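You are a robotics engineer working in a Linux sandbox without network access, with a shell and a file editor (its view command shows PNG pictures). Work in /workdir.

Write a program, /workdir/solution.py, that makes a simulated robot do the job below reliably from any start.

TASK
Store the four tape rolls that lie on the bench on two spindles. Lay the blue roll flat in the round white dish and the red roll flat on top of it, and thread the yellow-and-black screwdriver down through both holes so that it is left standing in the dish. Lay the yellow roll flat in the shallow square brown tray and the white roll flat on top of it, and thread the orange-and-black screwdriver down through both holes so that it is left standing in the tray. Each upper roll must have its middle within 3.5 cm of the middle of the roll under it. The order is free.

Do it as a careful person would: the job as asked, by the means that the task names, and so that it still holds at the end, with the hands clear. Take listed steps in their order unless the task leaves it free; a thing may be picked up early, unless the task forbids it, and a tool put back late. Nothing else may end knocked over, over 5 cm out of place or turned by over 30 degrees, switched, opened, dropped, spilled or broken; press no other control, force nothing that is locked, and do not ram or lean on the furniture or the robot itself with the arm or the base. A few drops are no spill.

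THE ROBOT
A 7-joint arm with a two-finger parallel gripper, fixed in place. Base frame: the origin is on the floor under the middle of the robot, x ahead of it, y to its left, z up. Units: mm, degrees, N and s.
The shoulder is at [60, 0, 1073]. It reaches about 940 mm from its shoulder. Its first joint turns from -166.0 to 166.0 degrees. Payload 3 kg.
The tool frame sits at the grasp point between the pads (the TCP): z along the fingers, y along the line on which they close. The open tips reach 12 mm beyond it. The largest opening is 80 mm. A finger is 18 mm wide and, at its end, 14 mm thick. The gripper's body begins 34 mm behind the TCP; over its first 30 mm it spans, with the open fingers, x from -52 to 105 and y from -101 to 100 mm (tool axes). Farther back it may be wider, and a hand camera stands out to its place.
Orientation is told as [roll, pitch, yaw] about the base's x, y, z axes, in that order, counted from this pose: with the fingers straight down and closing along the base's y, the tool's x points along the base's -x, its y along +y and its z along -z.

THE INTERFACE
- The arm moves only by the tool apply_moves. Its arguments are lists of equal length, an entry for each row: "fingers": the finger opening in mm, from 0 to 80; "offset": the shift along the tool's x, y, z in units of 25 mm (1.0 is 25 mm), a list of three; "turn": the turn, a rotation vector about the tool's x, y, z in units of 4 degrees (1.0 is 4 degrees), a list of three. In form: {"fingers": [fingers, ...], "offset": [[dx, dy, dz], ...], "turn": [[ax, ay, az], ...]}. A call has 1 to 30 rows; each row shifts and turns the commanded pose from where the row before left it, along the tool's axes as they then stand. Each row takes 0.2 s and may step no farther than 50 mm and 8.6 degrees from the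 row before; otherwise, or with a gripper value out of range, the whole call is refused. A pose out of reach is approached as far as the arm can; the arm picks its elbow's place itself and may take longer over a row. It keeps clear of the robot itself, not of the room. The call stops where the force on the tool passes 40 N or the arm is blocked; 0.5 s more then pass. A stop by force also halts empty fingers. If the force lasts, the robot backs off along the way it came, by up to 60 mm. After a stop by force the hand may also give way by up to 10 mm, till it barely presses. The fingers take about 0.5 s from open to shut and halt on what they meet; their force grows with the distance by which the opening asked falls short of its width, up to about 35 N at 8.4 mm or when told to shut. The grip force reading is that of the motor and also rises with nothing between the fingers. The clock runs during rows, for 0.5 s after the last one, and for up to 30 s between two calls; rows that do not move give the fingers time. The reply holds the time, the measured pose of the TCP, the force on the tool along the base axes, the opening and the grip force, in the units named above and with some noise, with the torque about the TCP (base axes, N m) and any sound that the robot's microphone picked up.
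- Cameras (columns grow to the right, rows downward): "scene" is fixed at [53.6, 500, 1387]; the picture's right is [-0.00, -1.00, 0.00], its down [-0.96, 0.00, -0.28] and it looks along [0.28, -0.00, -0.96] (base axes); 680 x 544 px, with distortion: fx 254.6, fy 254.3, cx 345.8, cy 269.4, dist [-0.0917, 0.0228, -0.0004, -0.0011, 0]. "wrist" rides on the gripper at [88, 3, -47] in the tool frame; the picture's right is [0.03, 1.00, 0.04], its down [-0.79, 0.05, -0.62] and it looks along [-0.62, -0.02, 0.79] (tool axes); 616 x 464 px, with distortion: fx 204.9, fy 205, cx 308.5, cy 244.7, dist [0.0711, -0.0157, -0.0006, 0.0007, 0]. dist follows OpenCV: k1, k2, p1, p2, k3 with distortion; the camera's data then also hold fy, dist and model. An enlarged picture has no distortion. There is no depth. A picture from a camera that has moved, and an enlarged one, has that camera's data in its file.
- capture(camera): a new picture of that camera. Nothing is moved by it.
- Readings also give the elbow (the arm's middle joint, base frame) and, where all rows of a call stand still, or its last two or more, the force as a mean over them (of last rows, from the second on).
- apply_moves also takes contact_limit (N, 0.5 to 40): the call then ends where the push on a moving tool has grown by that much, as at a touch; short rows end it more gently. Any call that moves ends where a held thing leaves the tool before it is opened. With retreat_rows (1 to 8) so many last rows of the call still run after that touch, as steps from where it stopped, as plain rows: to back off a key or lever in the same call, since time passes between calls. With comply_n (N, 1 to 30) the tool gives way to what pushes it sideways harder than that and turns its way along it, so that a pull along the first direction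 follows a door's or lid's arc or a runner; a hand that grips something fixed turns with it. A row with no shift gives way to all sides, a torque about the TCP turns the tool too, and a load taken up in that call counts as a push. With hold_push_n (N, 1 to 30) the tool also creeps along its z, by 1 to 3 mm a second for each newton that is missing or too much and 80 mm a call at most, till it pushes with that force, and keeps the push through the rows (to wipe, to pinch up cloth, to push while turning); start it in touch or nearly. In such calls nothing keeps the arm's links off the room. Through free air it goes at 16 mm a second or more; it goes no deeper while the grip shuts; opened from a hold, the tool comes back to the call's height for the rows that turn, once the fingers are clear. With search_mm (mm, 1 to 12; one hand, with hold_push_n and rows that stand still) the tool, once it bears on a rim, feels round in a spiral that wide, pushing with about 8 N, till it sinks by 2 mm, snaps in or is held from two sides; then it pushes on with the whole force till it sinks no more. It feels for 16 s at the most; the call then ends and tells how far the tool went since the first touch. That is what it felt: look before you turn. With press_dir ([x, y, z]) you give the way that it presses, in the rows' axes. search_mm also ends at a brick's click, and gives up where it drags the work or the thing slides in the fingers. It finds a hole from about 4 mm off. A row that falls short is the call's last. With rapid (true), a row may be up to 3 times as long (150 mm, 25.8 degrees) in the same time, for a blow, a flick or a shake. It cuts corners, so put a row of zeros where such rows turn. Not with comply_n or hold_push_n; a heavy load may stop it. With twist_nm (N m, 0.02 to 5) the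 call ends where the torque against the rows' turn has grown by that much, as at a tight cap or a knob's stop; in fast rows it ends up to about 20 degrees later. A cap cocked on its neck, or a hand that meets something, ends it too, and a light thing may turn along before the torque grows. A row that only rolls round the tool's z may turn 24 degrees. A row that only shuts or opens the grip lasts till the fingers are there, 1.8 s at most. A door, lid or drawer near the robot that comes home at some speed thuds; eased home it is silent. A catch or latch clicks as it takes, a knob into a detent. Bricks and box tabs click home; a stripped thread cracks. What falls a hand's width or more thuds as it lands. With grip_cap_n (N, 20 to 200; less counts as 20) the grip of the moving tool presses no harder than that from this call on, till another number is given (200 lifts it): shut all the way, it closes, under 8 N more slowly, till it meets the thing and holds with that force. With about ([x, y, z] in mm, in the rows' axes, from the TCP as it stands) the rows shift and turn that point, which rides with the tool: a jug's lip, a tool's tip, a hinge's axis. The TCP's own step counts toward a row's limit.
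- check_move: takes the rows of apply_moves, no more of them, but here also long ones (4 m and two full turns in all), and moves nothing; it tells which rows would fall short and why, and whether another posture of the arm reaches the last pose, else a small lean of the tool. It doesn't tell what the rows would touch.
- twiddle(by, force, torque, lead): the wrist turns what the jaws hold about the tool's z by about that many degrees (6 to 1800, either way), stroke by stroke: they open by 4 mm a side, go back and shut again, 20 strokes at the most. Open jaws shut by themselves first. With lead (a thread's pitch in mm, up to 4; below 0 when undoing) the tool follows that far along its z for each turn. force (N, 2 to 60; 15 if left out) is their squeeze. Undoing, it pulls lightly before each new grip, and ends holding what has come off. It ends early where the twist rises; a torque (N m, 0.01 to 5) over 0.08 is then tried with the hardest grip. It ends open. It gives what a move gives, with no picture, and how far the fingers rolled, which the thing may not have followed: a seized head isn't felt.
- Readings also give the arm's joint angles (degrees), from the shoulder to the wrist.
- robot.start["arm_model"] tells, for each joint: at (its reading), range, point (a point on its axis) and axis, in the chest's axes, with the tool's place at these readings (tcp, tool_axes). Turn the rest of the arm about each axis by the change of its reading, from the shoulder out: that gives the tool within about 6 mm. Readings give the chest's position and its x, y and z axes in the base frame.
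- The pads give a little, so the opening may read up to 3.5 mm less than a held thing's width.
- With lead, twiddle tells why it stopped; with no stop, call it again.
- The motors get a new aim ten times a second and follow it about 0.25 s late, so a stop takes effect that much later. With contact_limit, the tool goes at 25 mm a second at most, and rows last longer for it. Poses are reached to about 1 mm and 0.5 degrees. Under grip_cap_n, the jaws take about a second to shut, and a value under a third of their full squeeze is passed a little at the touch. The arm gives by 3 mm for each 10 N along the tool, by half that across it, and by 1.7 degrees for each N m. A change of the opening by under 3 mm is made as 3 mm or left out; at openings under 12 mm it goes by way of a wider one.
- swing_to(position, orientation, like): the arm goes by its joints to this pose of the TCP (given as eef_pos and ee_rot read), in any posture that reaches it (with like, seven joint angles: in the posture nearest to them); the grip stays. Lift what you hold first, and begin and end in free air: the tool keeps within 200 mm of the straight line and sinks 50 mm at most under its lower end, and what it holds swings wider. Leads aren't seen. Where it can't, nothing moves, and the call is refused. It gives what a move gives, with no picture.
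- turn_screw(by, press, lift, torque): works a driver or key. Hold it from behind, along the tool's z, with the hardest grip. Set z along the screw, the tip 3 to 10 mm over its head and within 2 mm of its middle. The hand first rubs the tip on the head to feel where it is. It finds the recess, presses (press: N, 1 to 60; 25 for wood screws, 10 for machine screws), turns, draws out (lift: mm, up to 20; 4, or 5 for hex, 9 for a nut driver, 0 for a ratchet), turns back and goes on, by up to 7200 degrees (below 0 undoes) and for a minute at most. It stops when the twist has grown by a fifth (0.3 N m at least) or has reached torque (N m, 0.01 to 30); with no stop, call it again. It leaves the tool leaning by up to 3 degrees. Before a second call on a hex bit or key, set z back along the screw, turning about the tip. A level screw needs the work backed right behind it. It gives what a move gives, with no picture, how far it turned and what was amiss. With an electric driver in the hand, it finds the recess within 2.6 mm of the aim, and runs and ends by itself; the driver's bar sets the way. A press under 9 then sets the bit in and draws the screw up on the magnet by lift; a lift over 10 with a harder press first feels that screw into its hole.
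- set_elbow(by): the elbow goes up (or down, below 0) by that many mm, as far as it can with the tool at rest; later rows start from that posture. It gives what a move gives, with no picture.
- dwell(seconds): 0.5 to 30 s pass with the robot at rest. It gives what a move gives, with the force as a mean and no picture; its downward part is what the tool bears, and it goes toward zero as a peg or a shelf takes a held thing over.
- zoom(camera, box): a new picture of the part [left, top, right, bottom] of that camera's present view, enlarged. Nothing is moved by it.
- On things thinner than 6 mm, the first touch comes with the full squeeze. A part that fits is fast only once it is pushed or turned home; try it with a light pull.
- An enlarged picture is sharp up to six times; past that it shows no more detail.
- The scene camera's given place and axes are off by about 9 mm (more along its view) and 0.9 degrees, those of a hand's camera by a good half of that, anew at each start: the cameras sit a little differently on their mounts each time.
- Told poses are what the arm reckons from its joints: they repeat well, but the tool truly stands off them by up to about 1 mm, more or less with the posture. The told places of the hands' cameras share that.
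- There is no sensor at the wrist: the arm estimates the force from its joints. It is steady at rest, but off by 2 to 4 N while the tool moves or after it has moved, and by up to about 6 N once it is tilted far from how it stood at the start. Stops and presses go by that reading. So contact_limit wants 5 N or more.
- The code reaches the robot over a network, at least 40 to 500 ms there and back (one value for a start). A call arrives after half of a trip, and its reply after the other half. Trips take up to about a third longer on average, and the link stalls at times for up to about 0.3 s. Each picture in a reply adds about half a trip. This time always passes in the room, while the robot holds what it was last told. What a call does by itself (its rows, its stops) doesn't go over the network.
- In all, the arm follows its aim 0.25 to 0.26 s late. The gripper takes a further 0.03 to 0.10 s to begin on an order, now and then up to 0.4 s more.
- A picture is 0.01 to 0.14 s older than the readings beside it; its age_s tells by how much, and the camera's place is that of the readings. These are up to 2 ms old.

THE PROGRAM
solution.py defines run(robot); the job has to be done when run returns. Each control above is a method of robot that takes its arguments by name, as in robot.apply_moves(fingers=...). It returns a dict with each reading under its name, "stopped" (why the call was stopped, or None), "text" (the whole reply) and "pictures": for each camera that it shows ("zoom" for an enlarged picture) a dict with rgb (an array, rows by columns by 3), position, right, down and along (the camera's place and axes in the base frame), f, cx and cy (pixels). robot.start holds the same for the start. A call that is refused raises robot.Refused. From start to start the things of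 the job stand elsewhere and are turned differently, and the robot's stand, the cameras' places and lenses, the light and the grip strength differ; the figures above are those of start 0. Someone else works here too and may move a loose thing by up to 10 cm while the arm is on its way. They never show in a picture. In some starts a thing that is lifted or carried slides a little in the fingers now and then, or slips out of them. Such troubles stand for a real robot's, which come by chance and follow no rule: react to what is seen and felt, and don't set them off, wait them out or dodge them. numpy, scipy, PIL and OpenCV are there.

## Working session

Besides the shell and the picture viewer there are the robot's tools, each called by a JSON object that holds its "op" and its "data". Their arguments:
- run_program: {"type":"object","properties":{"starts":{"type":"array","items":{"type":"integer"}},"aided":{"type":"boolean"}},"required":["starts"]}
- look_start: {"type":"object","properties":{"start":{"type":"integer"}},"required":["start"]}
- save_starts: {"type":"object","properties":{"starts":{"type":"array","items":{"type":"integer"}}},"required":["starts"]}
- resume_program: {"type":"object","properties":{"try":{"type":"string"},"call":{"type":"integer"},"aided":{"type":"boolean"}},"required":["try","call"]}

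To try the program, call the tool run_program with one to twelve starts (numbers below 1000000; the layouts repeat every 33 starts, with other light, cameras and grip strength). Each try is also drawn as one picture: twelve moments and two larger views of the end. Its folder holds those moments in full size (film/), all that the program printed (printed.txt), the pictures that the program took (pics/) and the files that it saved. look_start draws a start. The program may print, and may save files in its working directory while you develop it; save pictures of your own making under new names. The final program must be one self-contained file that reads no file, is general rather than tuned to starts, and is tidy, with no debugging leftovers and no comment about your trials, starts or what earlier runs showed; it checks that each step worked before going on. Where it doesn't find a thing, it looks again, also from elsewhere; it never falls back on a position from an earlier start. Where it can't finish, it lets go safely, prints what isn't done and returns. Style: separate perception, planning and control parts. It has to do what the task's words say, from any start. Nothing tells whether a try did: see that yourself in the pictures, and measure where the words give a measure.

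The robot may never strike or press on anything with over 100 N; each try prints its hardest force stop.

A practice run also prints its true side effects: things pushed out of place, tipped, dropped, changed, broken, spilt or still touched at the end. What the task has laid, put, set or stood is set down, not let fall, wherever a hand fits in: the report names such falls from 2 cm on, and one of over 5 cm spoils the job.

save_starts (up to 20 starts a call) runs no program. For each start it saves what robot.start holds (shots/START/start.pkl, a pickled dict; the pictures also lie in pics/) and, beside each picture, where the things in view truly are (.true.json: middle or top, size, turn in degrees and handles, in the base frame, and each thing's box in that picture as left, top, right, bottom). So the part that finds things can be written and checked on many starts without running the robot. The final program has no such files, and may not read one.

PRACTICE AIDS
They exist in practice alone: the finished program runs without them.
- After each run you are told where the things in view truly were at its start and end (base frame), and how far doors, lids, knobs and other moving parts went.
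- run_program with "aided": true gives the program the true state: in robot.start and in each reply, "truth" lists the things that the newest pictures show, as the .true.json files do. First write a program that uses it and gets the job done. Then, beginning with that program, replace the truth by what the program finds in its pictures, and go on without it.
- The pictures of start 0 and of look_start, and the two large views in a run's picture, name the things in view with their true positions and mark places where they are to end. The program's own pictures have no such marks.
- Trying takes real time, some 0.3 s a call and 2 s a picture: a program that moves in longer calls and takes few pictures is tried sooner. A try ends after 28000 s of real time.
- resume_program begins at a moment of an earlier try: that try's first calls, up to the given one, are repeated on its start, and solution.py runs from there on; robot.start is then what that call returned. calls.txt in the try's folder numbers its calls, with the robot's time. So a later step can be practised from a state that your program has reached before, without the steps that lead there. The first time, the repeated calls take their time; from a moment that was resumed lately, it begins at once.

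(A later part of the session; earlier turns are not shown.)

```bash
cd /workdir && cat src/d_plan.py
```

```text
HAND_SPHERES = np.array(                                    # x, y, z, radius in the tool frame
    [(0, y, -52, 18) for y in np.linspace(-84, 84, 8)]
    + [(x, y, -42, 8) for x in (-10, 10) for y in (-93, 93)]
    + [(0, y, -72, 32) for y in np.linspace(-71, 71, 5)]
    + [(-37, y, -53, 16) for y in (-25, 0, 25)]
    + [(100, 0, -60, 25), (65, 0, -90, 18)]                 # camera and bracket
    + [(0, 0, -125, 52), (0, 50, -130, 40), (0, -50, -130, 40), (0, 0, -190, 54), (0, 0, -250, 54)],
    float)

CAMERA = np.array([88.0, 0.0, -47.0])                       # roughly, in the tool frame

ROLL_GRIP_DEPTH = 14.0      # of the TCP under a roll's upper face
DRIVER_GRIP = 37.0          # of the TCP from a screwdriver's butt
DRIVER_LEAN = 14.0          # the most that a screwdriver is meant to lean when it is let go
ROLL_OPENING, ROLL_RELEASE, DRIVER_OPENING, DRIVER_RELEASE = 38.0, 27.0, 45.0, 62.0
TUG_LENGTH = 60.0           # by which a roll is drawn out from under an obstacle

Option = namedtuple("Option", "cost poses")
Load = namedtuple("Load", "name frame")                     # a held thing, in the tool frame


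def finger_spheres(opening):
    return np.array([(0, side * (opening / 2 + out), z, radius) for side in (-1, 1)
                     for out, z, radius in ((6, 3, 9), (9, -11, 11), (12, -25, 14))], float)


def grip_sizes(name, station):
    """The thickness of a thing and the opening to grip it with; `station` is the grip's x in its frame."""
    if name in ROLLS:
        return 16.0, ROLL_OPENING
    return (5.5, 17.0) if station > HANDLE_LENGTH[name] else (31.0, DRIVER_OPENING)


def thing_spheres(name, frame):
    """A roll or a screwdriver as spheres."""
    if name in DRIVERS:
        handle = HANDLE_LENGTH[name]
        stations = np.append(np.linspace(15, handle - 10, 6), np.linspace(handle + 12, DRIVER_LENGTH[name] - 3, 6))
        middles, radii = np.outer(stations, heading(0.0)), np.repeat([HANDLE_RADIUS + 1, SHAFT_RADIUS + 1], 6)
    else:
        rims = [circle(ROLL_RADIUS - 7, height, 12)[0] for height in (8, ROLL_HEIGHT - 8)]
        middles = np.vstack([*rims, circle(ROLL_RADIUS - ROLL_HEIGHT / 2, ROLL_HEIGHT / 2, 8)[0]])
        radii = np.repeat([8.0, ROLL_HEIGHT / 2], [24, 8])
    return np.column_stack([frame.place(middles), radii])


def columns(name, frame):
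    """A thing as upright cylinders: x, y, height of the top, radius."""
    if name in DRIVERS:
        spheres = thing_spheres(name, frame)
        return spheres + spheres[:, 3:] * [0, 0, 1, 0]
    if name == TRAY:
        steps = np.linspace(-1, 1, 13)
        rim = [(a, b) for a in steps for b in steps if max(abs(a), abs(b)) == 1] * (TRAY_HALF - 2.5)
        return np.array([(*frame.place([x, y, TRAY_HEIGHT]), 3.0) for x, y in rim])
    if name == DISH:
        return np.array([(*frame.place(DISH_HEIGHT * UP), DISH_RADIUS)])
    sin, cos = np.sin(np.radians(frame.tilt())), abs(frame.axes[2, 2])
    top = frame.place(ROLL_HEIGHT / 2 * UP) + (ROLL_HEIGHT / 2 * cos + ROLL_RADIUS * sin) * UP
    return np.array([(*top, ROLL_RADIUS + 5 * sin)])


def carried(spheres, poses):
    """Spheres of the tool frame at each of the poses."""
    middles = spheres[:, :3] @ pose_axes(poses).transpose(0, 2, 1) + poses[:, None, :3]
    return np.concatenate([middles, np.broadcast_to(spheres[:, 3:], (*middles.shape[:2], 1))], 2)


def corrected(pose, name, before, after):
    """The pose, moved as the thing's frame has been."""
    if name in ROLLS:
        return shifted(pose, middle_of(name, after) - middle_of(name, before))
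    swing = wrap(bearing(after.axes[:, 0]) - bearing(before.axes[:, 0]))
    return np.array([*after.place(before.local(pose[:3])), pose[3] + swing, *pose[4:]])


class Planner:
    """Chooses grips and paths that the arm can follow and that keep it clear of the things."""

    def __init__(self, kinematics, scene, arm):
        self.kinematics, self.scene, self.arm = kinematics, scene, arm

    # ---- judging candidates ----

    def _gaps(self, spheres, obstacles, floor):
        """Least distance of spheres [n, m, 4] from upright cylinders and from a level over the bench."""
        gaps = (spheres[..., 2] - spheres[..., 3]).min(1) - self.scene.bench - floor
        if len(obstacles):
            offset = np.float32(spheres[:, :, None, :3]) - np.float32(obstacles[:, :3])
            beside, above = np.hypot(offset[..., 0], offset[..., 1]) - np.float32(obstacles[:, 3]), offset[..., 2]
            distance = np.hypot(hinge(beside), hinge(above)) + np.minimum(np.maximum(beside, above), 0)
            gaps = np.minimum(gaps, (distance.min(2) - spheres[..., 3]).min(1))
        return gaps

    def _tall_gaps(self, spheres):
        distances = self.scene.tall.query(spheres[..., :3], eps=0.05, distance_upper_bound=170.0)[0]
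        return (distances - spheres[..., 3]).min(1, initial=999.0)

    def _hidden(self, poses, target):
        """Cost of having tall obstacles between the camera at these poses and `target`."""
        eyes = carried(np.append(CAMERA, 0.0)[None], np.asarray(poses))
        cones = eyes + np.linspace(0.1, 0.9, 9)[:, None] * (np.append(target, BORE_RADIUS) - eyes)
        return 8 * hinge(10 - self._tall_gaps(cones))

    def _brink(self, name, points):
        """Cost of holding a thing where, if it slipped, it would fall from these points; screwdrivers roll far."""
        inside = np.maximum(self.scene.front.local(points)[..., 0], -20.0)
        if name in DRIVERS:
            inside -= 0.35 * (points[..., 2] - self.scene.bench)
        return hinge(110 - inside) + 4 * hinge(50 - inside)

    def _obstacles(self, without=()):
        parts = [columns(name, frame) for name, frame in self.scene.things.items() if name not in without]
        return np.vstack(parts) if parts else np.zeros((0, 4))

    def _judge(self, paths, opening=None, touching=(), in_transit=False, clutter=CLUTTER_HEIGHT):
        """Cost of each path [n, waypoints, 6]; infinite where the arm could not follow it.

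        Fingers and load may come near the things named in `touching`. Unless the paths are for
        transit, the way to their first waypoint only sets the arm's posture.
        """
        solid, avoided = self._obstacles(), self._obstacles(touching)
        fingers = finger_spheres(self.arm.width if opening is None else opening)
        tips = np.vstack([fingers, thing_spheres(*self.arm.load)]) if self.arm.load else fingers

        def clearances(poses, links):
            body, ends = np.concatenate([carried(HAND_SPHERES, poses), links], 1), carried(tips, poses)
            return np.array([self._gaps(body, solid, clutter),
                             self._gaps(ends, avoided, clutter if in_transit else -30.0),
                             self._tall_gaps(np.concatenate([body, ends[:, :len(fingers)]], 1)),
                             self._tall_gaps(ends[:, len(fingers):])])

        least = np.array([[-6.0], [-6.0], [-20.0], [-20.0]])
        if in_transit:
            links = self.kinematics.wrist_and_forearm(self.arm.joints[None])[0]
            least = np.minimum(least, clearances(self.arm.pose[None], links) - 1)
        joints = np.tile(self.arm.joints, (len(paths), 1))
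        corners = np.concatenate([np.tile(self.arm.pose, (len(paths), 1, 1)), paths], 1)
        worst, summed, riskiest = np.zeros((3, len(paths)))
        for leg in range(paths.shape[1]):
            start, change = corners[:, leg], corners[:, leg + 1] - corners[:, leg]
            lengths = np.maximum(np.linalg.norm(change[:, :3], axis=1), 2.4 * np.abs(change[:, 3:]).max(1))
            steps = int(lengths.max() / 35) + 1
            for step in range(1, steps + 1):
                poses = start + change * step / steps
                joints, short = self.kinematics.follow(joints, poses)
                if not (in_transit or leg or step == steps):
                    continue
                links, spare = self.kinematics.wrist_and_forearm(joints)
                gaps = clearances(poses, links)
                body, ends, tall = gaps[0], gaps[1], gaps[2:]
                cost = (3 * hinge(35 - body) + 30 * hinge(5 - body)
                        + 4 * hinge((25 if in_transit else 15) - ends) + 30 * hinge(2 - ends)
                        + 0.5 * hinge(100 - tall.min(0)) + (4 * hinge(40 - tall) + 20 * hinge(10 - tall)).sum(0)
                        + 3 * hinge(20 - self.kinematics.room(joints)) + 4 * hinge(15 - spare)
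                        + hinge(np.abs(joints[:, 2]) - 50))
                aloft = self.arm.load and (in_transit or not leg)
                risk = self._brink(self.arm.load.name, poses[:, :3]) / 3 if aloft else 0.0
                summed += (cost + risk) * lengths / steps / 300
                riskiest = np.maximum(riskiest, risk)
                worst = np.maximum(worst, np.where((short < 1.5) & (gaps > least).all(0), cost, np.inf))
        return worst + summed + riskiest

    def _best(self, options, purpose, limit=np.inf, seeing=None, **conditions):
        """The poses of the option that costs least; the point `seeing` should be in view from its first."""
        paths = np.array([option.poses for option in options])
        costs = self._judge(paths, **conditions) + [option.cost for option in options] if options else [np.inf]
        if seeing is not None:
            costs += self._hidden(paths[:, 0], seeing)
        if options: note_plan(self, purpose, costs, paths)  #DEV
        if not min(costs) < limit:
            raise OutOfReach(f"there is no clear way to {purpose}")
        return paths[np.argmin(costs)]

    def _yaws(self, point, step=15.0):
        return np.round(self.kinematics.azimuth(point) / step) * step + np.arange(-120.0, 211.0, step)

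    def _turning(self, pose):
        return np.abs(pose[3:] - self.arm.pose[3:]).sum() / 12

    # ---- paths and viewpoints ----

    def route(self, goal):
        """Waypoints from the present pose to `goal`, no higher than they need to be."""
        start, shoulder = self.arm.pose, self.kinematics.shoulder
        direct = np.array([[goal]])
        if self._judge(direct, in_transit=True)[0] < 10:
            return direct[0]
        options = [Option(0.0, [start, goal, goal])]
        for rise, inward, (early, late) in product((0, 30, 70, 120, 190), (0, 60, 140, 240),
                                                   ((0, 1), (0.5, 1), (1, 1), (0, 0.5))):
            vias = []
            for end, share in ((start, early), (goal, late)):
                pull = min(inward, hinge(level_distance(end, shoulder) - 400))
                position = end[:3] - pull * heading(self.kinematics.azimuth(end))
                position[2] = max(start[2], goal[2]) + rise
                vias.append(np.append(position, start[3:] + share * (goal[3:] - start[3:])))
            options.append(Option(5 + rise / 4 + inward / 10 + 4 * (early + 1 - late), [*vias, goal]))
        return self._best(options, "travel", in_transit=True)

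    def station(self, azimuth):
        """Poses high over the bench: one to survey it from, and three beside that one for depth."""
        options = []
        for radius, aside in product((505, 460, 410, 360), (0, -7, 7)):
            yaw = azimuth + aside
            first = make_pose(self.kinematics.shoulder + radius * heading(yaw) + 140 * UP, yaw, -3.0)
            options.append(Option((505 - radius) / 2 + 2 * abs(aside),
                                  [first] + [shifted(first, 45 * heading(yaw + way)) for way in (-60, 0, 60)]))
        return self._best(options, "survey the bench")

    def rest_pose(self):
        """A pose in free air at which the upper arm stands upright, so that it can turn about itself."""
        options = []
        for aside, (radius, height) in product((0, -15, 15, -30, 30), ((545, -30), (515, -90), (565, 30))):
            yaw = self.kinematics.azimuth(self.arm.pose) + aside
            options.append(Option(abs(aside) / 3 + abs(height + 30) / 6,
                                  [make_pose(self.kinematics.shoulder + radius * heading(yaw) + height * UP, yaw)]))
        return self._best(options, "straighten the arm")[0]

    def viewpoint(self, target, distance, yaws=None, pitches=(0.0,), roll=0.0, limit=np.inf):
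        """A pose from which the hand camera sees `target` past the fingers and their load."""
        load, aside = self.arm.load, 0.0
        if load and load.name in ROLLS:
            aside = -0.4 * distance * np.sign(load.frame.origin[1])
        options = []
        yaws = self._yaws(target) if yaws is None else wrap(yaws, self.kinematics.azimuth(target) + 45)
        for yaw, pitch, slope, farther in product(yaws, pitches, (0.2, 0.45) if load else (0.45, 0.7), (0, 70)):
            pose, ahead = make_pose(target, yaw, pitch, roll), distance + farther
            pose[:3] -= pose_axes(pose) @ [CAMERA[0] - slope * (ahead - CAMERA[2]), aside, ahead]
            cost = self._turning(pose) + np.linalg.norm(pose[:3] - self.arm.pose[:3]) / 20 + farther / 3
            options.append(Option(cost + abs(pitch - pitches[0]), [pose]))
        return self._best(options, "get a view", limit, seeing=target)[0]

    # ---- rolls ----

    def _pinches(self, roll):
        """Paths [yaw, kind of grip] from a pose to look from down to a pinch of the roll's wall."""
        axis = roll.axes[:, 2]
        lean = Rotation.align_vectors(axis, UP)[0].as_matrix()
        middle = roll.place((ROLL_HEIGHT - ROLL_GRIP_DEPTH) * UP)
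        yaws, paths = self._yaws(middle), []
        for yaw, side, pitch in product(yaws, (-1, 1), (0, 12, 24, -8, -14)):
            axes = lean @ pose_axes(make_pose(middle, yaw, pitch))
            grip = frame_pose(Frame(middle + side * WALL_MIDDLE * axes[:, 1], axes), yaw)
            paths.append([shifted(grip, 36 * axis - 45 * axes[:, 2]), shifted(grip, 36 * axis), grip])
        return np.reshape(paths, (len(yaws), -1, 3, 6))

    def roll_grip(self, name, limit=np.inf):
        """Poses to look from, to pause just over the roll and to pinch it, such that it can be set down too."""
        paths = self._pinches(self.scene.things[name])
        later = np.zeros(paths.shape[1])
        if BELOW[name] in self.scene.things:
            onward = self._pinches(Frame(self.scene.seat(name)))
            costs = self._judge(onward.reshape(-1, 3, 6), ROLL_RELEASE, THINGS).reshape(onward.shape[:2])
            later = np.minimum(costs.min(0), 2000) + np.abs(onward[0, :, 0, 5])
        middle = middle_of(name, self.scene.things[name])
        swung = middle + 1.5 * (paths[:, :, -1, :3] - middle)       # a slipping roll swings past its pinch
        costs = later - later.min() + self._brink(name, swung)
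        options = [Option(cost + self._turning(path[0]), path)
                   for cost, path in zip(costs.ravel(), paths.reshape(-1, 3, 6))]
        return self._best(options, f"grip the {name}", limit, seeing=middle, opening=ROLL_OPENING, touching=[name])

    def _ways_to_room(self, point):
        """Level offsets from a point to the places that rolls have left, or else towards the bench's front."""
        others = [middle_of(*thing) for thing in self.scene.things.items()]
        return ([(berth.origin - point) * [1, 1, 0] for berth in self.scene.berths[ROLLS]
                 if all(level_distance(berth.origin, other) > ROLL_RADIUS for other in others)]
                or [-TUG_LENGTH * self.scene.front.axes[:, 0]])

    def roll_tug(self, name):
        """Poses to look from, over and in the roll's bore with shut fingers, drawn into the open, and raised."""
        middle = middle_of(name, self.scene.things[name])
        options = []
        for way in map(unit, self._ways_to_room(middle)):
            drawn = thing_spheres(name, Frame(TUG_LENGTH * way) @ self.scene.things[name])[None]
            crowding = (20 * hinge(10 - self._gaps(drawn, self._obstacles([name]), -50)[0])
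                        + 3 * hinge(80 - self._tall_gaps(drawn + [0, 0, 110, 0])[0]))
            for aside, pitch, roll in product(range(-30, 31, 10), (-10, -18, -25, -31), (0, -7, 7)):
                yaw = wrap(bearing(-way) + aside, self.kinematics.azimuth(middle) + 45)
                pose = make_pose(middle - 3 * UP, yaw, pitch, roll)
                back = -pose_axes(pose)[:, 2]
                hooked = shifted(pose, 12 * unit(back * [1, 1, 0]))
                pulled = shifted(pose, (TUG_LENGTH + 21) * way + 4 * UP)     # rising, so as not to wedge the roll
                options.append(Option(crowding + abs(aside) + abs(roll) + abs(pitch),
                                      [shifted(hooked, 125 * back), shifted(hooked, 25 * back), hooked,
                                       pulled, shifted(pulled, 50 * back - 15 * way)]))
        return self._best(options, f"draw out the {name}", 1200, middle, opening=0.0, touching=[name], clutter=-10.0)

    def flat_pose(self, place, yaw):
        """The pose near that yaw at which the held thing lies at the frame `place`, a roll turned any way."""
        name, held = self.arm.load
        if name in ROLLS:
            axes = pose_axes(make_pose(place.origin, yaw)) @ held.axes
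            place = Frame(place.origin, Rotation.align_vectors(UP, axes[:, 2])[0].as_matrix() @ axes)
        return frame_pose(place @ held.inverse(), yaw)

    def _share_in_view(self, pose, seat):
        """How much of a seat's rim the camera sees past the held roll."""
        tool = pose_frame(pose)
        eye, rim = tool.place(CAMERA), seat + circle(WALL_MIDDLE, 0, 36)[0]
        x, y, z = (tool @ self.arm.load.frame).local(np.linspace(rim, eye, 30)).T
        blocked = ((np.hypot(x, y) < ROLL_RADIUS + 4) & (z > -4) & (z < ROLL_HEIGHT + 4)).any(1)
        inward, _, ahead = ((rim - eye) @ tool.axes * [-1, 1, 1]).T
        return np.mean(~blocked & (inward > -0.1 * ahead) & (inward < 1.2 * ahead))

    def laying(self):
        """Poses from which to see the held roll's seat, over that seat, and on it."""
        name = self.arm.load.name
        seat = self.scene.seat(name)
        choose = partial(self._best, purpose=f"lay the {name}", opening=ROLL_RELEASE,
                         touching=[other for other in SPINDLE_OF[name] if other != TRAY])
        poses = [self.flat_pose(Frame(seat), yaw) for yaw in self._yaws(seat, 10.0)]
        leaving = self._tall_gaps(carried(HAND_SPHERES, np.array(poses)) + [0, 0, 36, 0])
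        pose = choose([Option(self._turning(pose) + 3 * hinge(40 - gap) + 20 * hinge(10 - gap), [pose])
                       for pose, gap in zip(poses, leaving)])[0]
        lowest = max(self.scene.bench + CLUTTER_HEIGHT + 25 - seat[2], 22.0)
        options = []
        for aside, way, height in product((12, 45, 80), range(0, 360, 30), {lowest, max(lowest, 45.0), 95.0}):
            look = shifted(pose, aside * heading(way) + height * UP)
            share = self._share_in_view(look, seat)
            if share > 0.35:
                cost = 400 * hinge(0.65 - share) + (aside + height) / 10 + 2 * hinge(45 - height)
                options += [Option(cost + 42 - hover, [look, shifted(pose, hover * UP)])
                            for hover in ((42,) if BELOW[name] == TRAY else (42, 12))]
        return *choose(options, seeing=seat), pose

    def withdrawal(self, name):
        """Poses with the fingers off a thing that they have let go, and as far back from there as there is room."""
        back = -self.arm.frame.axes[:, 2]
        free = shifted(self.arm.pose, 36 * (UP if name in ROLLS else back))
        poses = np.array([shifted(free, distance * back) for distance in (0, 15, 30, 45)])
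        gaps = self._tall_gaps(carried(HAND_SPHERES, poses))
        return free, poses[np.minimum.accumulate(gaps) >= min(gaps[0] - 1, 20)][-1]

    def putting_aside(self):
        """Poses over a free berth, and with the held thing lying there."""
        name = self.arm.load.name
        options = []
        for berth in self.scene.berths[kind_of(name)]:
            for yaw in self._yaws(berth.origin, 15.0 if name in ROLLS else 150.0):
                pose = self.flat_pose(berth, yaw)
                over = shifted(pose, np.clip(self.arm.pose[2] - pose[2], 80, 180) * UP)
                options.append(Option(self._turning(pose) + level_distance(pose, self.arm.pose) / 5, [over, pose]))
        return self._best(options, f"put the {name} aside", opening=self.arm.width + 11, clutter=25.0)

    # ---- screwdrivers ----

    def driver_grip(self, name):
        """Poses to look from, to pause just over the handle, and to grip it with the camera at its butt."""
        driver = self.scene.things[name]
        point = driver.place([DRIVER_GRIP, 0, 0])
        yaw = wrap(bearing(driver.axes[:, 0]), self.kinematics.azimuth(point) + 45)
        options = []
        for pitch, roll, inward in product((0, -4, 4), (0, 4, -4, 8, -8), (0, 20)):
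            grip = make_pose(point, yaw, dip(driver.axes[:, 0]) + pitch, roll)
            back = -pose_axes(grip)[:, 2]
            grip = shifted(grip, (2 + abs(roll) / 4) * back)
            look = shifted(grip, 95 * back - inward * heading(self.kinematics.azimuth(point)))
            options.append(Option(4 * abs(pitch) + 4 * abs(roll) + inward / 2, [look, shifted(grip, 35 * back), grip]))
        return self._best(options, f"grip the {name}", opening=DRIVER_OPENING, touching=[name])

    def driver_fetch(self, name):
        """For a screwdriver that lies too far or awkwardly: any grip that will do to shift it."""
        driver, handle = self.scene.things[name], HANDLE_LENGTH[name]
        options = []
        for station, way, pitch, roll in product((22, 42, 60, handle - 14, handle + 16), (1, -1),
                                                 (0, 15, 30, 38), range(0, 37, 3)):
            point = driver.place([station, 0, 0])
            azimuth = self.kinematics.azimuth(point)
            yaw = wrap(bearing(way * driver.axes[:, 0]), azimuth + 45)
            grip = make_pose(point, yaw, dip(way * driver.axes[:, 0]) + pitch, roll * np.sign(wrap(azimuth - yaw)))
            slant = np.radians(np.abs(grip[4:]))
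            lowest = ((grip_sizes(name, station)[1] / 2 + 14) * np.sin(slant[0])
                      + (12 * np.cos(slant[1]) + 9 * np.sin(slant[1])) * np.cos(slant[0]))
            back = -pose_axes(grip)[:, 2]
            clearance = np.interp(roll, (6, 18), (1.0, -2.8))       # a rolled hand grips deep enough only from the bench
            shy = hinge(self.scene.bench + clearance + lowest - point[2]) / back[2]
            grip = shifted(grip, shy * back)
            cost = 8 * shy + 25 * hinge(shy - 6) + 2 * roll + pitch / 2 + abs(station - 55) / 3 + 25 * (station > handle)
            options.append(Option(cost, [shifted(grip, 90 * back - 15 * heading(azimuth)),
                                         shifted(grip, 32 * back), grip]))
        return self._best(options, f"reach the {name}", opening=DRIVER_OPENING, touching=[name], clutter=-10.0)

    def driver_shift(self):
        """Poses that take the held screwdriver, just off the bench, to where it can be gripped well."""
        name, held = self.arm.load
        middle = middle_of(name, self.arm.frame @ held)
        way = min(self._ways_to_room(middle), key=np.linalg.norm)
        raised = shifted(self.arm.pose, 6 * UP)
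        obstacles = self._obstacles()
        options = []
        for share, swing in product(np.linspace(0, 1, 9), range(-90, 91, 15)):
            goal = raised.copy()
            goal[:3] = middle + share * way + turn(swing * UP) @ (raised[:3] - middle)
            goal[3] += swing
            moved = pose_frame(goal) @ held
            point = moved.place([DRIVER_GRIP, 0, 0])
            twist = wrap(bearing(moved.axes[:, 0]) - self.kinematics.azimuth(point) - 45)
            gap = self._gaps(thing_spheres(name, moved)[None], obstacles, -50)[0]
            cost = (5 * hinge(level_distance(point, self.kinematics.shoulder) - 750) + 10 * hinge(abs(twist) - 130)
                    + 10 * hinge(40 - gap) + abs(swing) + share * np.linalg.norm(way) / 4)
            options.append(Option(cost, [raised, goal]))
        return self._best(options, f"shift the {name}", clutter=-10.0)

    def driver_pose(self, tip, yaw, lean, toward):
        """The pose near that yaw at which the held screwdriver stands on `tip` and leans that way."""
        name, held = self.arm.load
        axes = pose_axes(make_pose(tip, yaw, 90.0))
        wanted = -np.sin(np.radians(lean)) * heading(toward) - np.cos(np.radians(lean)) * UP
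        axes = Rotation.align_vectors(wanted, axes @ held.axes[:, 0])[0].as_matrix() @ axes
        return frame_pose(Frame(tip - axes @ held.place([DRIVER_LENGTH[name], 0, 0]), axes), yaw)

    def threading(self):
        """Poses with the tip over the bore and on its floor, leant to the rim, withdrawn, and raised."""
        name = self.arm.load.name
        floor, rim = self.scene.bore(name)
        depth = rim[2] - floor[2]
        thickness = COLLAR_RADIUS if depth > DRIVER_LENGTH[name] - HANDLE_LENGTH[name] else SHAFT_RADIUS
        options = []
        for yaw, aside, slant in product(self._yaws(floor, 10.0), (0, -50, 50, -90, 90, -125, 125), (4.0, 8.0)):
            toward = yaw + 180 + aside
            play = BORE_RADIUS - thickness - 0.5 + (rim - floor) @ heading(toward)
            lean = min(np.degrees(np.arctan(play / depth)), DRIVER_LEAN)
            tip = floor + (play - depth * np.tan(np.radians(lean))) * heading(toward)
            slant = min(slant, lean - 3)        # while it goes in
            over = self.driver_pose(rim + 32 * UP + 4 * (slant - 4) * heading(toward), yaw, slant, toward)
            standing, leant = (self.driver_pose(tip, yaw, angle, toward) for angle in (slant, lean))
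            withdrawn = shifted(leant, 40 * heading(yaw) + 25 * UP)
            cost = 3 * self._turning(over) + abs(aside) / 4 + 2 * hinge(abs(aside) - 90) + 20 * abs(slant - 4)
            options.append(Option(cost, [over, standing, leant, withdrawn, shifted(withdrawn, 70 * UP)]))
        return self._best(options, f"thread the {name}", opening=DRIVER_RELEASE, touching=SPINDLE_OF[name])
```

```bash
cd /workdir && cat src/a_head.py src/e_ctrl.py
```

```text
"""Stack four tape rolls in pairs and stand a screwdriver through each pair.

Parts, in order: the things and their geometry, perception, planning, control, the job.
Lengths are in mm and angles in degrees; positions are in the robot's base frame.
"""
from collections import Counter, namedtuple
from contextlib import suppress
from copy import copy
from functools import partial
from itertools import product

import cv2
import numpy as np
from scipy.optimize import least_squares
from scipy.spatial import cKDTree
from scipy.spatial.transform import Rotation
from scipy.stats import gmean

# ======================================================================================
# The things and their geometry
# ======================================================================================

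Spindle = namedtuple("Spindle", "holder lower upper driver")
DISH, TRAY = "white dish", "brown tray"
SPINDLES = (Spindle(DISH, "blue roll", "red roll", "yellow screwdriver"),
            Spindle(TRAY, "yellow roll", "white roll", "orange screwdriver"))
ROLLS = tuple(name for s in SPINDLES for name in (s.lower, s.upper))
DRIVERS = tuple(s.driver for s in SPINDLES)
THINGS = ROLLS + (DISH, TRAY) + DRIVERS
ROUND_THINGS = ROLLS + (DISH,)
SPINDLE_OF = {name: s for s in SPINDLES for name in s}
BELOW = {name: under for s in SPINDLES for under, name in zip(s, s[1:])}

ROLL_RADIUS, ROLL_HEIGHT, BORE_RADIUS, WALL_MIDDLE = 52.0, 48.0, 36.5, 43.5
CORE_RADIUS = 38.2                              # of the card core's upper edge
DISH_RADIUS, DISH_HEIGHT = 54.5, 24.0
TRAY_HALF, TRAY_HEIGHT, TRAY_WALL = np.array([79.7, 69.7]), 30.0, 2.6
SEAT_HEIGHT = {DISH: DISH_HEIGHT, TRAY: 3.5, **dict.fromkeys(ROLLS, ROLL_HEIGHT)}   # of a roll laid on it
FLOOR_HEIGHT = {DISH: 8.0, TRAY: 3.5}           # where the screwdriver's tip comes to stand
DRIVER_LENGTH = dict(zip(DRIVERS, (214.0, 204.0)))
HANDLE_LENGTH = dict(zip(DRIVERS, (107.0, 99.0)))
HANDLE_RADIUS, COLLAR_RADIUS, SHAFT_RADIUS = 16.0, 13.5, 3.0
HANDLE_PROFILE = ((0.0, 6.0), (0.04, 12.5), (0.13, 16.5), (0.5, 16.7), (0.77, 13.3), (0.92, 13.3), (1.0, 10.0))
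BLACK_BAND = (0.17, 0.763)                      # like the profile, in shares of the handle's length
CAPS = ((0.15, 17.5), (0.89, 13.0))             # middles and radii of the handle's coloured ends

UP = np.array([0.0, 0.0, 1.0])
FINGERS_DOWN = np.diag([-1.0, 1.0, -1.0])


class Setback(Exception):
    """A step has not gone as planned; the job looks again and goes on from what it finds."""


class OutOfReach(Setback):
    """The planner has found no pose or path for a step."""


class Frame:
    """A rigid placement.

    Rolls, dish and tray have their origin in the middle of the underside and z up;
    a screwdriver has it at the butt, with x towards the tip.
    """

    def __init__(self, origin, axes=None):
        self.origin = np.array(origin, float)
        self.axes = np.eye(3) if axes is None else np.array(axes, float)

    def __matmul__(self, other):
        return Frame(self.place(other.origin), self.axes @ other.axes)

    def place(self, points):
        return np.asarray(points, float) @ self.axes.T + self.origin

    def local(self, points):
        return (np.asarray(points, float) - self.origin) @ self.axes

    def inverse(self):
        return Frame(-self.origin @ self.axes, self.axes.T)

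    def tilt(self):
        return float(np.degrees(np.arccos(np.clip(self.axes[2, 2], -1, 1))))


def kind_of(name):
    return ROLLS if name in ROLLS else DRIVERS


def turn(vector):
    """Rotation matrix of a rotation vector."""
    return Rotation.from_rotvec(vector, degrees=True).as_matrix()


def lying(name, place, yaw=0.0):
    """The frame of a thing that lies on a level surface at `place`."""
    frame = Frame(place, turn(yaw * UP))
    return frame @ Frame(HANDLE_RADIUS * UP, turn([0, 2.1, 0])) if name in DRIVERS else frame


def heading(angle):
    """Level unit vector(s) at that angle from the x axis."""
    angle = np.radians(angle)
    return np.stack([np.cos(angle), np.sin(angle), np.zeros_like(angle)], -1)


def bearing(vector):
    return float(np.degrees(np.arctan2(vector[1], vector[0])))


def dip(direction):
    """How far a unit vector points under the horizon."""
    return float(np.degrees(np.arcsin(np.clip(-direction[2], -1, 1))))


def wrap(angle, middle=0.0):
    """The same angle within half a turn of `middle`."""
    return (angle - middle + 180.0) % 360.0 - 180.0 + middle


def unit(vector):
    return vector / np.maximum(np.linalg.norm(vector, axis=-1, keepdims=True), 1e-9)


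def hinge(value):
    return np.maximum(value, 0.0)


def level_distance(a, b):
    return float(np.hypot(a[0] - b[0], a[1] - b[1]))


def make_pose(position, yaw, pitch=0.0, roll=0.0):
    """A tool pose [x, y, z, yaw, roll, pitch].

    With all angles zero the fingers point down and the camera looks along +x. Pitch swings
    the fingers back about the line on which they close, roll swings them to the left.
    """
    return np.array([*position, yaw, roll, pitch], float)


def pose_axes(poses):
    poses = np.asarray(poses)
    turns = Rotation.from_euler("ZXY", poses[..., 3:].reshape(-1, 3), degrees=True)
    return turns.as_matrix().reshape(poses.shape[:-1] + (3, 3)) @ FINGERS_DOWN


def pose_frame(pose):
    return Frame(pose[:3], pose_axes(pose))


def frame_pose(frame, near_yaw):
    yaw, roll, pitch = Rotation.from_matrix(frame.axes @ FINGERS_DOWN).as_euler("ZXY", degrees=True)
    return make_pose(frame.origin, wrap(yaw, near_yaw), pitch, roll)


def shifted(pose, offset):
    return np.concatenate([pose[:3] + offset, pose[3:]])


# ======================================================================================
# Control
# ======================================================================================

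class Slipped(Exception):
    """The held thing has left the fingers; `frame` is where it was last."""

    def __init__(self, name, frame):
        super().__init__(f"the {name} has slipped out of the fingers")
        self.name, self.frame = name, frame


class Slid(Exception):
    """The held thing no longer lies in the fingers as it must."""


class Arm:
    """The robot's calls, in terms of tool poses."""

    def __init__(self, robot):
        self.robot = robot
        self.load = None
        self._read(robot.start, 0.0)
        self.opening = min(self.width, 80.0)

    def _read(self, reply, near_yaw):
        axes = Rotation.from_euler("xyz", reply["ee_rot"], degrees=True).as_matrix() @ FINGERS_DOWN
        self.frame = Frame(reply["eef_pos"], axes)
        self.pose = frame_pose(self.frame, near_yaw)
        self.joints = np.array(reply["joint angles"], float)
        self.width = float(reply["width"])

    def _call(self, control, near_yaw, **arguments):
        """Returns why the robot stopped, if it did."""
        try:
            reply = control(**arguments)
        except self.robot.Refused as refusal:
            raise Setback(f"a move was refused: {refusal}") from refusal
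        self._read(reply, near_yaw)
        return reply["stopped"]

    def _apply(self, poses, **options):
        """One call with a row for each pose."""
        frames = [self.frame, *map(pose_frame, poses)]
        steps = [here.inverse() @ there for here, there in zip(frames, frames[1:])]
        turns = Rotation.from_matrix([step.axes for step in steps]).as_rotvec(degrees=True)
        return self._call(self.robot.apply_moves, (self.pose[3] + poses[-1][3]) / 2,
                          fingers=[float(self.opening)] * len(steps),
                          offset=[(step.origin / 25).tolist() for step in steps],
                          turn=(turns / 4).tolist(), **options)

    def _follow(self, waypoints, stride, **options):
        """Along straight lines, `stride` mm a row; returns why the robot stopped, if it did."""
        poses, start, stopped = [], self.pose, None
        row_turn = min(8.0, stride / 4 + 1)
        for goal in waypoints:
            change = goal - start
            rows = int(max(np.linalg.norm(change[:3]) / stride, np.abs(change[3:]).sum() / row_turn)) + 1
            poses += [start + change * (row + 1) / rows for row in range(rows)]
            start = goal
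        while poses and not stopped:
            stopped, poses = self._apply(poses[:30], **options), poses[30:]
            if self.load and stopped:
                self.pause(0.5)
            self._check_load()
        return stopped

    def _check_load(self):
        if self.load and self.width < 1.5:
            (name, held), self.load = self.load, None
            raise Slipped(name, self.frame @ held)

    def move(self, *waypoints, stride=None):
        """Through free air."""
        stopped = self._follow(waypoints, stride or (25.0 if self.load else 40.0))
        if stopped:
            raise Setback(f"a move was cut short: {stopped}")
        if np.abs(self.pose - waypoints[-1]).max() > 6:
            raise Setback("the arm fell short of a pose")

    def feel(self, *waypoints, stride=5.0, force=7.0):
        """Slowly, stopping at a touch; returns whether there was one."""
        return bool(self._follow(waypoints, stride, contact_limit=force))

    def pause(self, seconds):
        self._call(self.robot.dwell, self.pose[3], seconds=seconds)

    def twisted(self):
        """Whether the arm has drifted into a posture in which it would soon meet the ends of its joints."""
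        return self.joints[1] < 0 or abs(self.joints[2]) > 35

    def untwist(self):
        """Raises the elbow and turns the upper arm straight, with the tool at rest."""
        self._call(self.robot.set_elbow, self.pose[3], by=300)
        if abs(self.joints[2]) > 110:       # from there, with the elbow at its highest, the swing would wind it further
            self._call(self.robot.set_elbow, self.pose[3], by=-6)
        note('untwist', self.joints, self.pose.round())  #DEV
        swivel, lean, twist, *others = self.joints.tolist()
        orientation = Rotation.from_matrix(self.frame.axes @ FINGERS_DOWN).as_euler("xyz", degrees=True).tolist()
        self._call(self.robot.swing_to, self.pose[3], position=self.frame.origin.tolist(), orientation=orientation,
                   like=[wrap(swivel + twist), float(lean * np.cos(np.radians(twist))), 0.0, *others])
        note('untwisted', self.joints, self.pose.round())  #DEV

    def grip(self, opening):
        self.opening = opening
        self._apply([self.pose] * 3)

    def shot(self):
        """A picture of the hand camera, with the palm and the fingers as its screens."""
        picture = self.robot.capture(camera="wrist")["pictures"]["wrist"]
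        screens = [[(x, y, z) for y in (-100, 100)
                    for x, z in ((-52, -36), (-18, -33), (18, -35), (30, -50), (-52, -50))]]
        for side in (-1, 1):
            screens.append([(x, side * (self.width / 2 + y), z) for x in (-11, 11)
                            for y, z in ((-2, 14), (15, 14), (29, -34), (-2, -34))])
        return Shot(picture, [self.frame.place(corners) for corners in screens])
```

```bash
cd /workdir && cat src/b4_scene.py src/b3_search.py
```

```text
# ---- calibration ----

def fit_mount(marks, bench):
    """The hand camera's true mount and the bench's height.

    Each mark is the name of a round thing, a view, and where that view puts the middle of its rim.
    """
    landmarks, rays = [], []
    for name, view, point in marks:
        near = [k for k, (other, place) in enumerate(landmarks) if other == name and level_distance(place, point) < 32]
        rays.append((near[0] if near else len(landmarks), SEAT_HEIGHT[name], view.told, unit(view.camera.local(point))))
        if not near:
            landmarks.append((name, point))

    def misses(x):
        mount, places = Frame(x[:3], turn(x[3:6])), x[7:].reshape(-1, 2)
        return np.concatenate([x[:3] / 15, x[3:6] / 1.3, [(x[6] - bench) / 40]]
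                              + [np.cross(ray, (told @ mount).local([*places[k], x[6] + height]))
                                 for k, height, told, ray in rays])

    x = np.concatenate([np.zeros(6), [bench], *(place[:2] for _, place in landmarks)])
    for loss in ("soft_l1", "cauchy"):
        x = least_squares(misses, x, loss=loss, f_scale=0.8).x
    note('calib', len(marks), x[:7].round(2), np.percentile(abs(misses(x)[7:]), [50, 90, 100]).round(2))  #DEV
    return Frame(x[:3], turn(x[3:6])), float(x[6])


# ---- what is known of the bench ----

# The least score at which a thing counts as seen; plain things have more look-alikes.
CREDIBLE = {**dict.fromkeys(THINGS, 0.25), **dict.fromkeys(DRIVERS, 0.3), "white roll": 0.45, DISH: 0.5, TRAY: 0.38}
SURVEY_RADIUS = 400.0       # of what a survey's view covers
CLUTTER_HEIGHT = 45.0       # allowed for anywhere on the bench; what is much taller is mapped


def outline(name, frame, margin=2.0):
    """The corners of a convex body round a roll or a screwdriver's handle."""
    if name in ROLLS:
        rings = [circle(ROLL_RADIUS + margin, height, 24)[0] for height in (-margin, ROLL_HEIGHT + margin)]
    else:
        rings = [circle(radius + margin, share * HANDLE_LENGTH[name], 12)[0][:, ::-1]
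                 for share, radius in HANDLE_PROFILE]
    return frame.place(np.vstack(rings))


def ahead_of(view):
    """The middle of what a survey's view covers, at the camera's height."""
    return view.camera.origin + 230 * heading(bearing(view.camera.axes[:, 2]))


def middle_of(name, frame):
    """The point of a thing to look at."""
    return frame.place([HANDLE_LENGTH[name] * 0.8, 0, 0] if name in DRIVERS else SEAT_HEIGHT[name] * UP)


def displacement(name, before, after):
    """How far the part of the thing that has gone farthest lies from where it was."""
    if name in DRIVERS:
        ends = np.outer([0, HANDLE_LENGTH[name]], heading(0.0))
        return float(np.linalg.norm(before.place(ends) - after.place(ends), axis=1).max())
    return float(np.linalg.norm(middle_of(name, before) - middle_of(name, after)))


def merit(sighting):
    return sighting.score * min(sighting.seen / 0.7, 1.0) ** 2


def refit_held_roll(name, held, tool, view):
    """How a held roll lies in the tool's frame now; as before, unless the view shows otherwise."""
    guesses = (tool @ Frame(sunk * UP, turn([0, tipped, 0])) @ held
               for sunk, tipped in product((0, 6, 12, 19, -6), (0, -7, 7, -14, 14, -22, 22)))
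    kept, *slid = (rate(name, fit(name, guess, view, BETWEEN_PADS, tool), view, held=True) for guess in guesses)
    best = max(slid, key=merit)
    if merit(best) < merit(kept) + 0.15:
        best = kept
    note_held(name, tool, held, best)  #DEV
    return tool.inverse() @ best.frame if best.score > 0.3 else held


def driver_has_slid(name, held, tool, view):
    """Only the butt of a held screwdriver is in view: it tells that it has slid, but not how."""
    sighting = rate(name, fit(name, tool @ held, view, SHIFT, tool), view, held=True)
    butt = tool.place(held.origin)
    sunk = np.cross(unit(butt - view.camera.origin), sighting.frame.origin - butt) @ tool.axes[:, 1]
    note(' butt', name, round(sighting.score, 2), round(sunk, 1))  #DEV
    return sighting.score < 0.12 or abs(sunk) > 3.3


def front_edge(surface):
    """The frame on the edge of the bench nearest to the robot, with x across the bench."""
    normals = heading(np.arange(0.0, 360.0, 2.0))
    distances = np.percentile(surface @ normals.T, 1.0, axis=0)
    best = np.argmax(distances)
    return Frame(distances[best] * normals[best], turn(bearing(normals[best]) * UP))


class Scene:
    """Where the bench, the things of the job and the tall obstacles have been seen."""

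    def __init__(self, fixed_camera, bench):
        self.mount = Frame(0 * UP)
        self.bench = bench
        self.front = None
        self.things = {}
        self.last_seen = {}                     # of things that have been picked up or lost from sight
        self.best_shots = {}                    # of the survey, each with its merit and bench height
        self.berths = {ROLLS: [], DRIVERS: []}  # where such things lay on the bench, so that there is room for one
        self.fixtures = np.array(fixed_camera) + 20.0 * np.array(list(product((-1, 1), repeat=3)))
        self.tall = cKDTree(self.fixtures)

    def view(self, shot):
        return View(shot, self.mount)

    def add_station(self, shots):
        """Takes in the bench's height and the things that these shots show better than any before."""
        views = [self.view(shot) for shot in shots]
        points = stereo_points(views)
        middle = ahead_of(views[0])
        points = points[np.hypot(*(points - middle).T[:2]) < SURVEY_RADIUS]
        if len(points) < 300:
            return
        middle[2] = commonest_height(points)
        note('station', middle.round(), len(points))  #DEV
        for name in THINGS:
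            for sighting in search(name, views[0], middle, SURVEY_RADIUS):
                if merit(sighting) > self.best_shots.get(name, [CREDIBLE[name]])[0]:
                    self.things[name], self.best_shots[name] = sighting.frame, (merit(sighting), shots[0], middle[2])
                    note_seen(name, sighting)  #DEV
        if self.best_shots:
            self.bench = np.median([height for _, _, height in self.best_shots.values()])
        self._map_obstacles(points)

    def calibrate(self, shots):
        marks = []
        for view, name in product(map(self.view, shots), set(ROUND_THINGS) & set(self.things)):
            for rough in sorted(search(name, view, self.things[name].origin, 60.0), key=merit)[-1:]:
                sighting = rate(name, fit(name, rough.frame, view, SHIFT), view)
                middle = middle_of(name, sighting.frame)
                if sighting.seen > 0.9 and sighting.score > 0.45 and unit(view.camera.origin - middle)[2] > 0.55:
                    marks.append((name, view, middle))
        self.mount, self.bench = fit_mount(marks, self.bench)

    def take_stock(self, series):
        """Goes through the survey's shots again with the calibrated camera."""
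        self.tall = cKDTree(self.fixtures)
        clouds = [stereo_points([self.view(shot) for shot in shots]) for shots in series]
        for points in clouds:
            self._map_obstacles(points)
        points = np.vstack(clouds)
        self.front = front_edge(thinned(points[np.abs(points[:, 2] - self.bench) < 5] * [1, 1, 0], 12.0, 10))
        note('front', self.front.origin.round(), round(bearing(self.front.origin)))  #DEV
        for name in self.best_shots:
            self.forget(name)
        for name, (_, shot, _) in self.best_shots.items():
            if self.update(name, self.view(shot), radius=60.0):
                self._note_berth(name)

    def _map_obstacles(self, points):
        tall = obstacle_points(points[points[:, 2] > self.bench + CLUTTER_HEIGHT + 25])
        self.tall = cKDTree(np.vstack([self.tall.data, tall]))

    def forget(self, name, hint=None):
        frame = self.things.pop(name, None)
        self.last_seen[name] = hint or frame or self.last_seen.get(name)

    def take(self, name):
        """Notes that the thing is in the hand now."""
        self._note_berth(name)
        self.forget(name)

    def _note_berth(self, name):
        if name in BELOW and self.on_bench(name):
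            frame, berths = self.things[name], self.berths[kind_of(name)]
            berths[:] = [berth for berth in berths if displacement(name, berth, frame) > 20] + [frame]

    def on_bench(self, name):
        frame = self.things[name]
        return frame.tilt() < 12 and frame.origin[2] < lying(name, self.bench * UP).origin[2] + 12

    def seat(self, name):
        """Where the middle of a roll's underside belongs."""
        return middle_of(BELOW[name], self.things[BELOW[name]])

    def bore(self, name):
        """For a screwdriver: the middle of the floor inside its rolls, and of their upper rim."""
        spindle = SPINDLE_OF[name]
        floor = np.append(self.things[spindle.lower].origin[:2], self.bench + FLOOR_HEIGHT[spindle.holder])
        return floor, middle_of(spindle.upper, self.things[spindle.upper])

    def in_place(self, name):
        """Whether the thing, and all that belongs under it, is where the job wants it."""
        if name not in self.things or name not in BELOW:
            return name in self.things
        if not self.in_place(BELOW[name]):
            return False
        frame = self.things[name]
        if name in ROLLS:
            offset = frame.origin - self.seat(name)
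            return (np.hypot(*offset[:2]) < (12 if BELOW[name] == DISH else 28) and abs(offset[2]) < 8
                    and frame.tilt() < 7)
        floor, rim = self.bore(name)
        tip = frame.place([DRIVER_LENGTH[name], 0, 0])
        return (level_distance(tip, floor) < BORE_RADIUS and abs(tip[2] - floor[2]) < 15
                and np.hypot(*frame.local(rim)[1:]) < BORE_RADIUS + 5 and -frame.axes[2, 0] > np.cos(np.radians(28)))

    def lying_on(self, name):
        """The things that lie or stand on this one, from the top down."""
        if name in DRIVERS or name not in self.things:
            return []
        middle = middle_of(name, self.things[name])
        others = {other: middle_of(other, frame) for other, frame in self.things.items()}
        return sorted((other for other, place in others.items()
                       if level_distance(place, middle) < 70 and place[2] > middle[2] + 25),
                      key=lambda other: -others[other][2])

    def _level(self, name, place):
        """The height nearest to `place` at which the thing could be lying flat."""
        levels = np.zeros(1)
        if name in ROLLS:
            in_tray = TRAY in self.things and level_distance(place, self.things[TRAY].origin) < 35
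            levels = np.add.outer([SEAT_HEIGHT[TRAY] * in_tray, DISH_HEIGHT], [0, ROLL_HEIGHT]).ravel()
        return self.bench + levels[np.argmin(np.abs(self.bench + levels - place[2]))]

    def _settled(self, name, frame, view):
        """The thing fitted from that frame on: lying flat, unless the picture clearly shows otherwise."""
        free = rate(name, fit(name, frame, view, ANY_MOTION if name in BELOW else SLIDE_AND_SPIN), view)
        eye, middle = view.camera.origin, middle_of(name, free.frame)
        flat = lying(name, self._level(name, free.frame.origin) * UP, bearing(free.frame.axes[:, 0]))
        wanted = middle_of(name, flat)
        flat.origin += eye + (middle - eye) * (wanted[2] - eye[2]) / (middle[2] - eye[2]) - wanted
        flat = rate(name, fit(name, flat, view, SLIDE_AND_SPIN), view)
        return free if free.seen > 0.6 and free.score > 1.25 * flat.score + 0.05 else flat

    def _search(self, name, view, middle, radius):
        levels = range(0, 73, 24) if name in ROLLS else range(0, 121, 30) if name in DRIVERS else [0]
        rough = [sighting for level in levels
                 for sighting in search(name, view, np.append(middle[:2], self.bench + level), radius)]
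        sightings = [self._settled(name, sighting.frame, view) for sighting in sorted(rough, key=merit)[-3:]]
        if name in DRIVERS and self.in_place(BELOW[name]) and level_distance(middle, self.bore(name)[1]) < radius:
            sightings.append(search_standing(name, view, *self.bore(name)))
        return max(sightings, key=merit, default=None)

    def update(self, name, view, middle=None, radius=130.0):
        """Looks for the thing where it was, then round `middle`; returns whether it has been seen."""
        before = self.things.get(name)
        view = view.without([outline(other, self.things[other]) for other in self.lying_on(name)])
        if middle is None:
            middle = middle_of(name, before or self.last_seen[name])
        best = self._search(name, view, middle, radius)
        if best and merit(best) < CREDIBLE[name]:
            best = None
        if before:
            again = rate(name, fit(name, before, view, SLIDE_AND_SPIN), view)
            note(' again', name, round(again.score, 2), round(again.seen, 2), round(displacement(name, before, again.frame), 1), 'best', best and '%.2f %.2f' % (best.score, best.seen))  #DEV
            if (again.seen > 0.2 and again.score > CREDIBLE[name] and displacement(name, before, again.frame) < 5
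                    and not (best and merit(best) > 0.8 * again.score)):
                best = again
        if best:
            self._put(name, best.frame, view)
        note_seen(name, best)  #DEV
        return bool(best)

    def _put(self, name, frame, view):
        """A roll that has been moved and still lies as high has taken along what bears it."""
        stacked = name in ROLLS and self.in_place(name)
        before, self.things[name] = self.things.get(name), frame
        if stacked and level_distance(frame.origin, before.origin) > 22 and abs(frame.origin - before.origin)[2] < 5:
            if BELOW[name] == TRAY:
                self.update(TRAY, view)
            else:
                shift = Frame((frame.origin - before.origin) * [1, 1, 0])
                self._put(BELOW[name], shift @ self.things[BELOW[name]], view)


# ---- searching a picture ----

def edge_layers(rgb, only_lighter):
    """How clear an edge each pixel has, for sixteen directions across it."""
    brightness = cv2.dilate(rgb.max(2), None)[..., None] + 30
    slope_x, slope_y = (cv2.Sobel(rgb, -1, *order) / brightness for order in ((1, 0), (0, 1)))
    slopes = np.array([contrast(slope_x * x + slope_y * y, only_lighter)
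                       for x, y, _ in np.float32(heading(np.arange(16) * 22.5))])
    return np.clip(1.5 * (slopes - 2 * np.maximum(np.roll(slopes, 4, 0), np.roll(slopes, -4, 0))), 0, 1)


def likely_places(name, view, middle, radius):
    """Where within `radius` of `middle`, and at its height, the thing may be lying flat."""
    step, margin = 2.5, 48
    look = looks(name, 1000 * UP)
    anchor = (look.edges.min(0) + look.edges.max(0)) / 2 * [1, 1, 0]
    span = (-radius - margin * step, radius + (margin + 0.5) * step)
    face = lying(name, 0 * UP).place(look.edges)[:, 2].mean() * UP
    grid = level_grid(Frame(middle + face), span, span, step)
    rgb, clear = view.colours(grid)
    edges = edge_layers(rgb, look.dark)
    if name == TRAY:        # its outline is the rim on the far sides and the foot on the near ones
        edges = np.maximum(edges, edge_layers(view.colours(grid - face)[0], look.dark))
    patches = [patch for patch in look.patches if patch[0] != "card"]
    layers = dict(enumerate(edges))
    for paint in dict(patches):
        layers[paint] = paint_match(paint, rgb, cv2.blur(rgb.max(2), (81, 81)))
    layers = {key: cv2.GaussianBlur(np.where(clear, layer, 0.2).astype(np.float32), (0, 0), 0.7)
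              for key, layer in layers.items()}
    size = len(grid) - 2 * margin

    def tally(points, keys, yaw):
        total = np.zeros((size, size), np.float32)
        for (x, y, _), key in zip(np.rint((points - anchor) @ turn(yaw * UP).T / step).astype(int) + margin, keys):
            total += layers[key][y:y + size, x:x + size]
        return total / len(points)

    best, best_yaw = np.zeros((2, size, size), np.float32)
    directions = np.array([bearing(across) for across in look.across])
    for yaw in range(0, 360 if name in DRIVERS else 180 if name == TRAY else 1, 6):
        score = tally(look.edges, np.rint((directions + yaw) / 22.5).astype(int) % 16, yaw)
        for paint, points in patches:
            score *= 0.15 + 0.85 * tally(points, [paint] * len(points), yaw)
        best_yaw[score > best] = yaw
        best = np.maximum(best, score)
    peaks = np.argwhere((best == cv2.dilate(best, np.ones((7, 7)))) & (best > 0.06))
    places = []
    for peak in sorted(map(tuple, peaks), key=lambda peak: -best[peak])[:5]:
        yaw = best_yaw[peak]
        places.append(lying(name, grid[margin:, margin:][peak] - face - turn(yaw * UP) @ anchor, yaw))
    return places


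def search(name, view, middle, radius):
    """Sightings of the thing lying flat near `middle`."""
    return [rate(name, fit(name, place, view, SLIDE_AND_SPIN), view)
            for place in likely_places(name, view, middle, radius)]


def leaning(name, tip, rim, toward):
    """The frame of a screwdriver that stands on `tip` and leans on one side of the bore round `rim`."""
    axis = rim + (BORE_RADIUS - SHAFT_RADIUS) * heading(toward) - tip
    if np.linalg.norm(axis) > DRIVER_LENGTH[name] - HANDLE_LENGTH[name]:
        axis -= (COLLAR_RADIUS - SHAFT_RADIUS) / unit(axis)[2] * heading(toward)
    axis = unit(axis)
    axes = turn(bearing(-axis) * UP) @ turn([0, np.degrees(np.arcsin(axis[2])), 0])
    return Frame(tip + DRIVER_LENGTH[name] * axis, axes)


def search_standing(name, view, floor, rim):
    """The best sighting of a screwdriver that stands in a bore."""
    view = view.without(lowest=rim[2] + 3)

    def sighting(stance):
        tip = np.append(stance[:2], 0) / max(np.hypot(*stance[:2]) / BORE_RADIUS, 1)
        return rate(name, leaning(name, floor + tip, rim, stance[2]), view)

    stances = [np.append(out * heading(toward + aside)[:2], toward) for toward in np.arange(0, 360, 15.0)
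               for out, aside in ((0, 0), (14, 0), (-16, 0), (-33, 0), (-22, 55), (-22, -55))]
    stance = max(stances, key=lambda stance: sighting(stance).score)
    for pace in (7.0, 5.0, 3.0, 2.0):
        stance = max(stance + pace * np.array(list(product((-1, 0, 1), repeat=3))),
                     key=lambda stance: sighting(stance).score)
    best = rate(name, fit(name, sighting(stance).frame, view, SLIDE), view)
    # Less evidence will do here: nothing else rises out of a bore, and the rolls hide the shaft.
    return Sighting(best.score ** 0.6, best.frame, min(1.5 * best.seen, 1.0))
```

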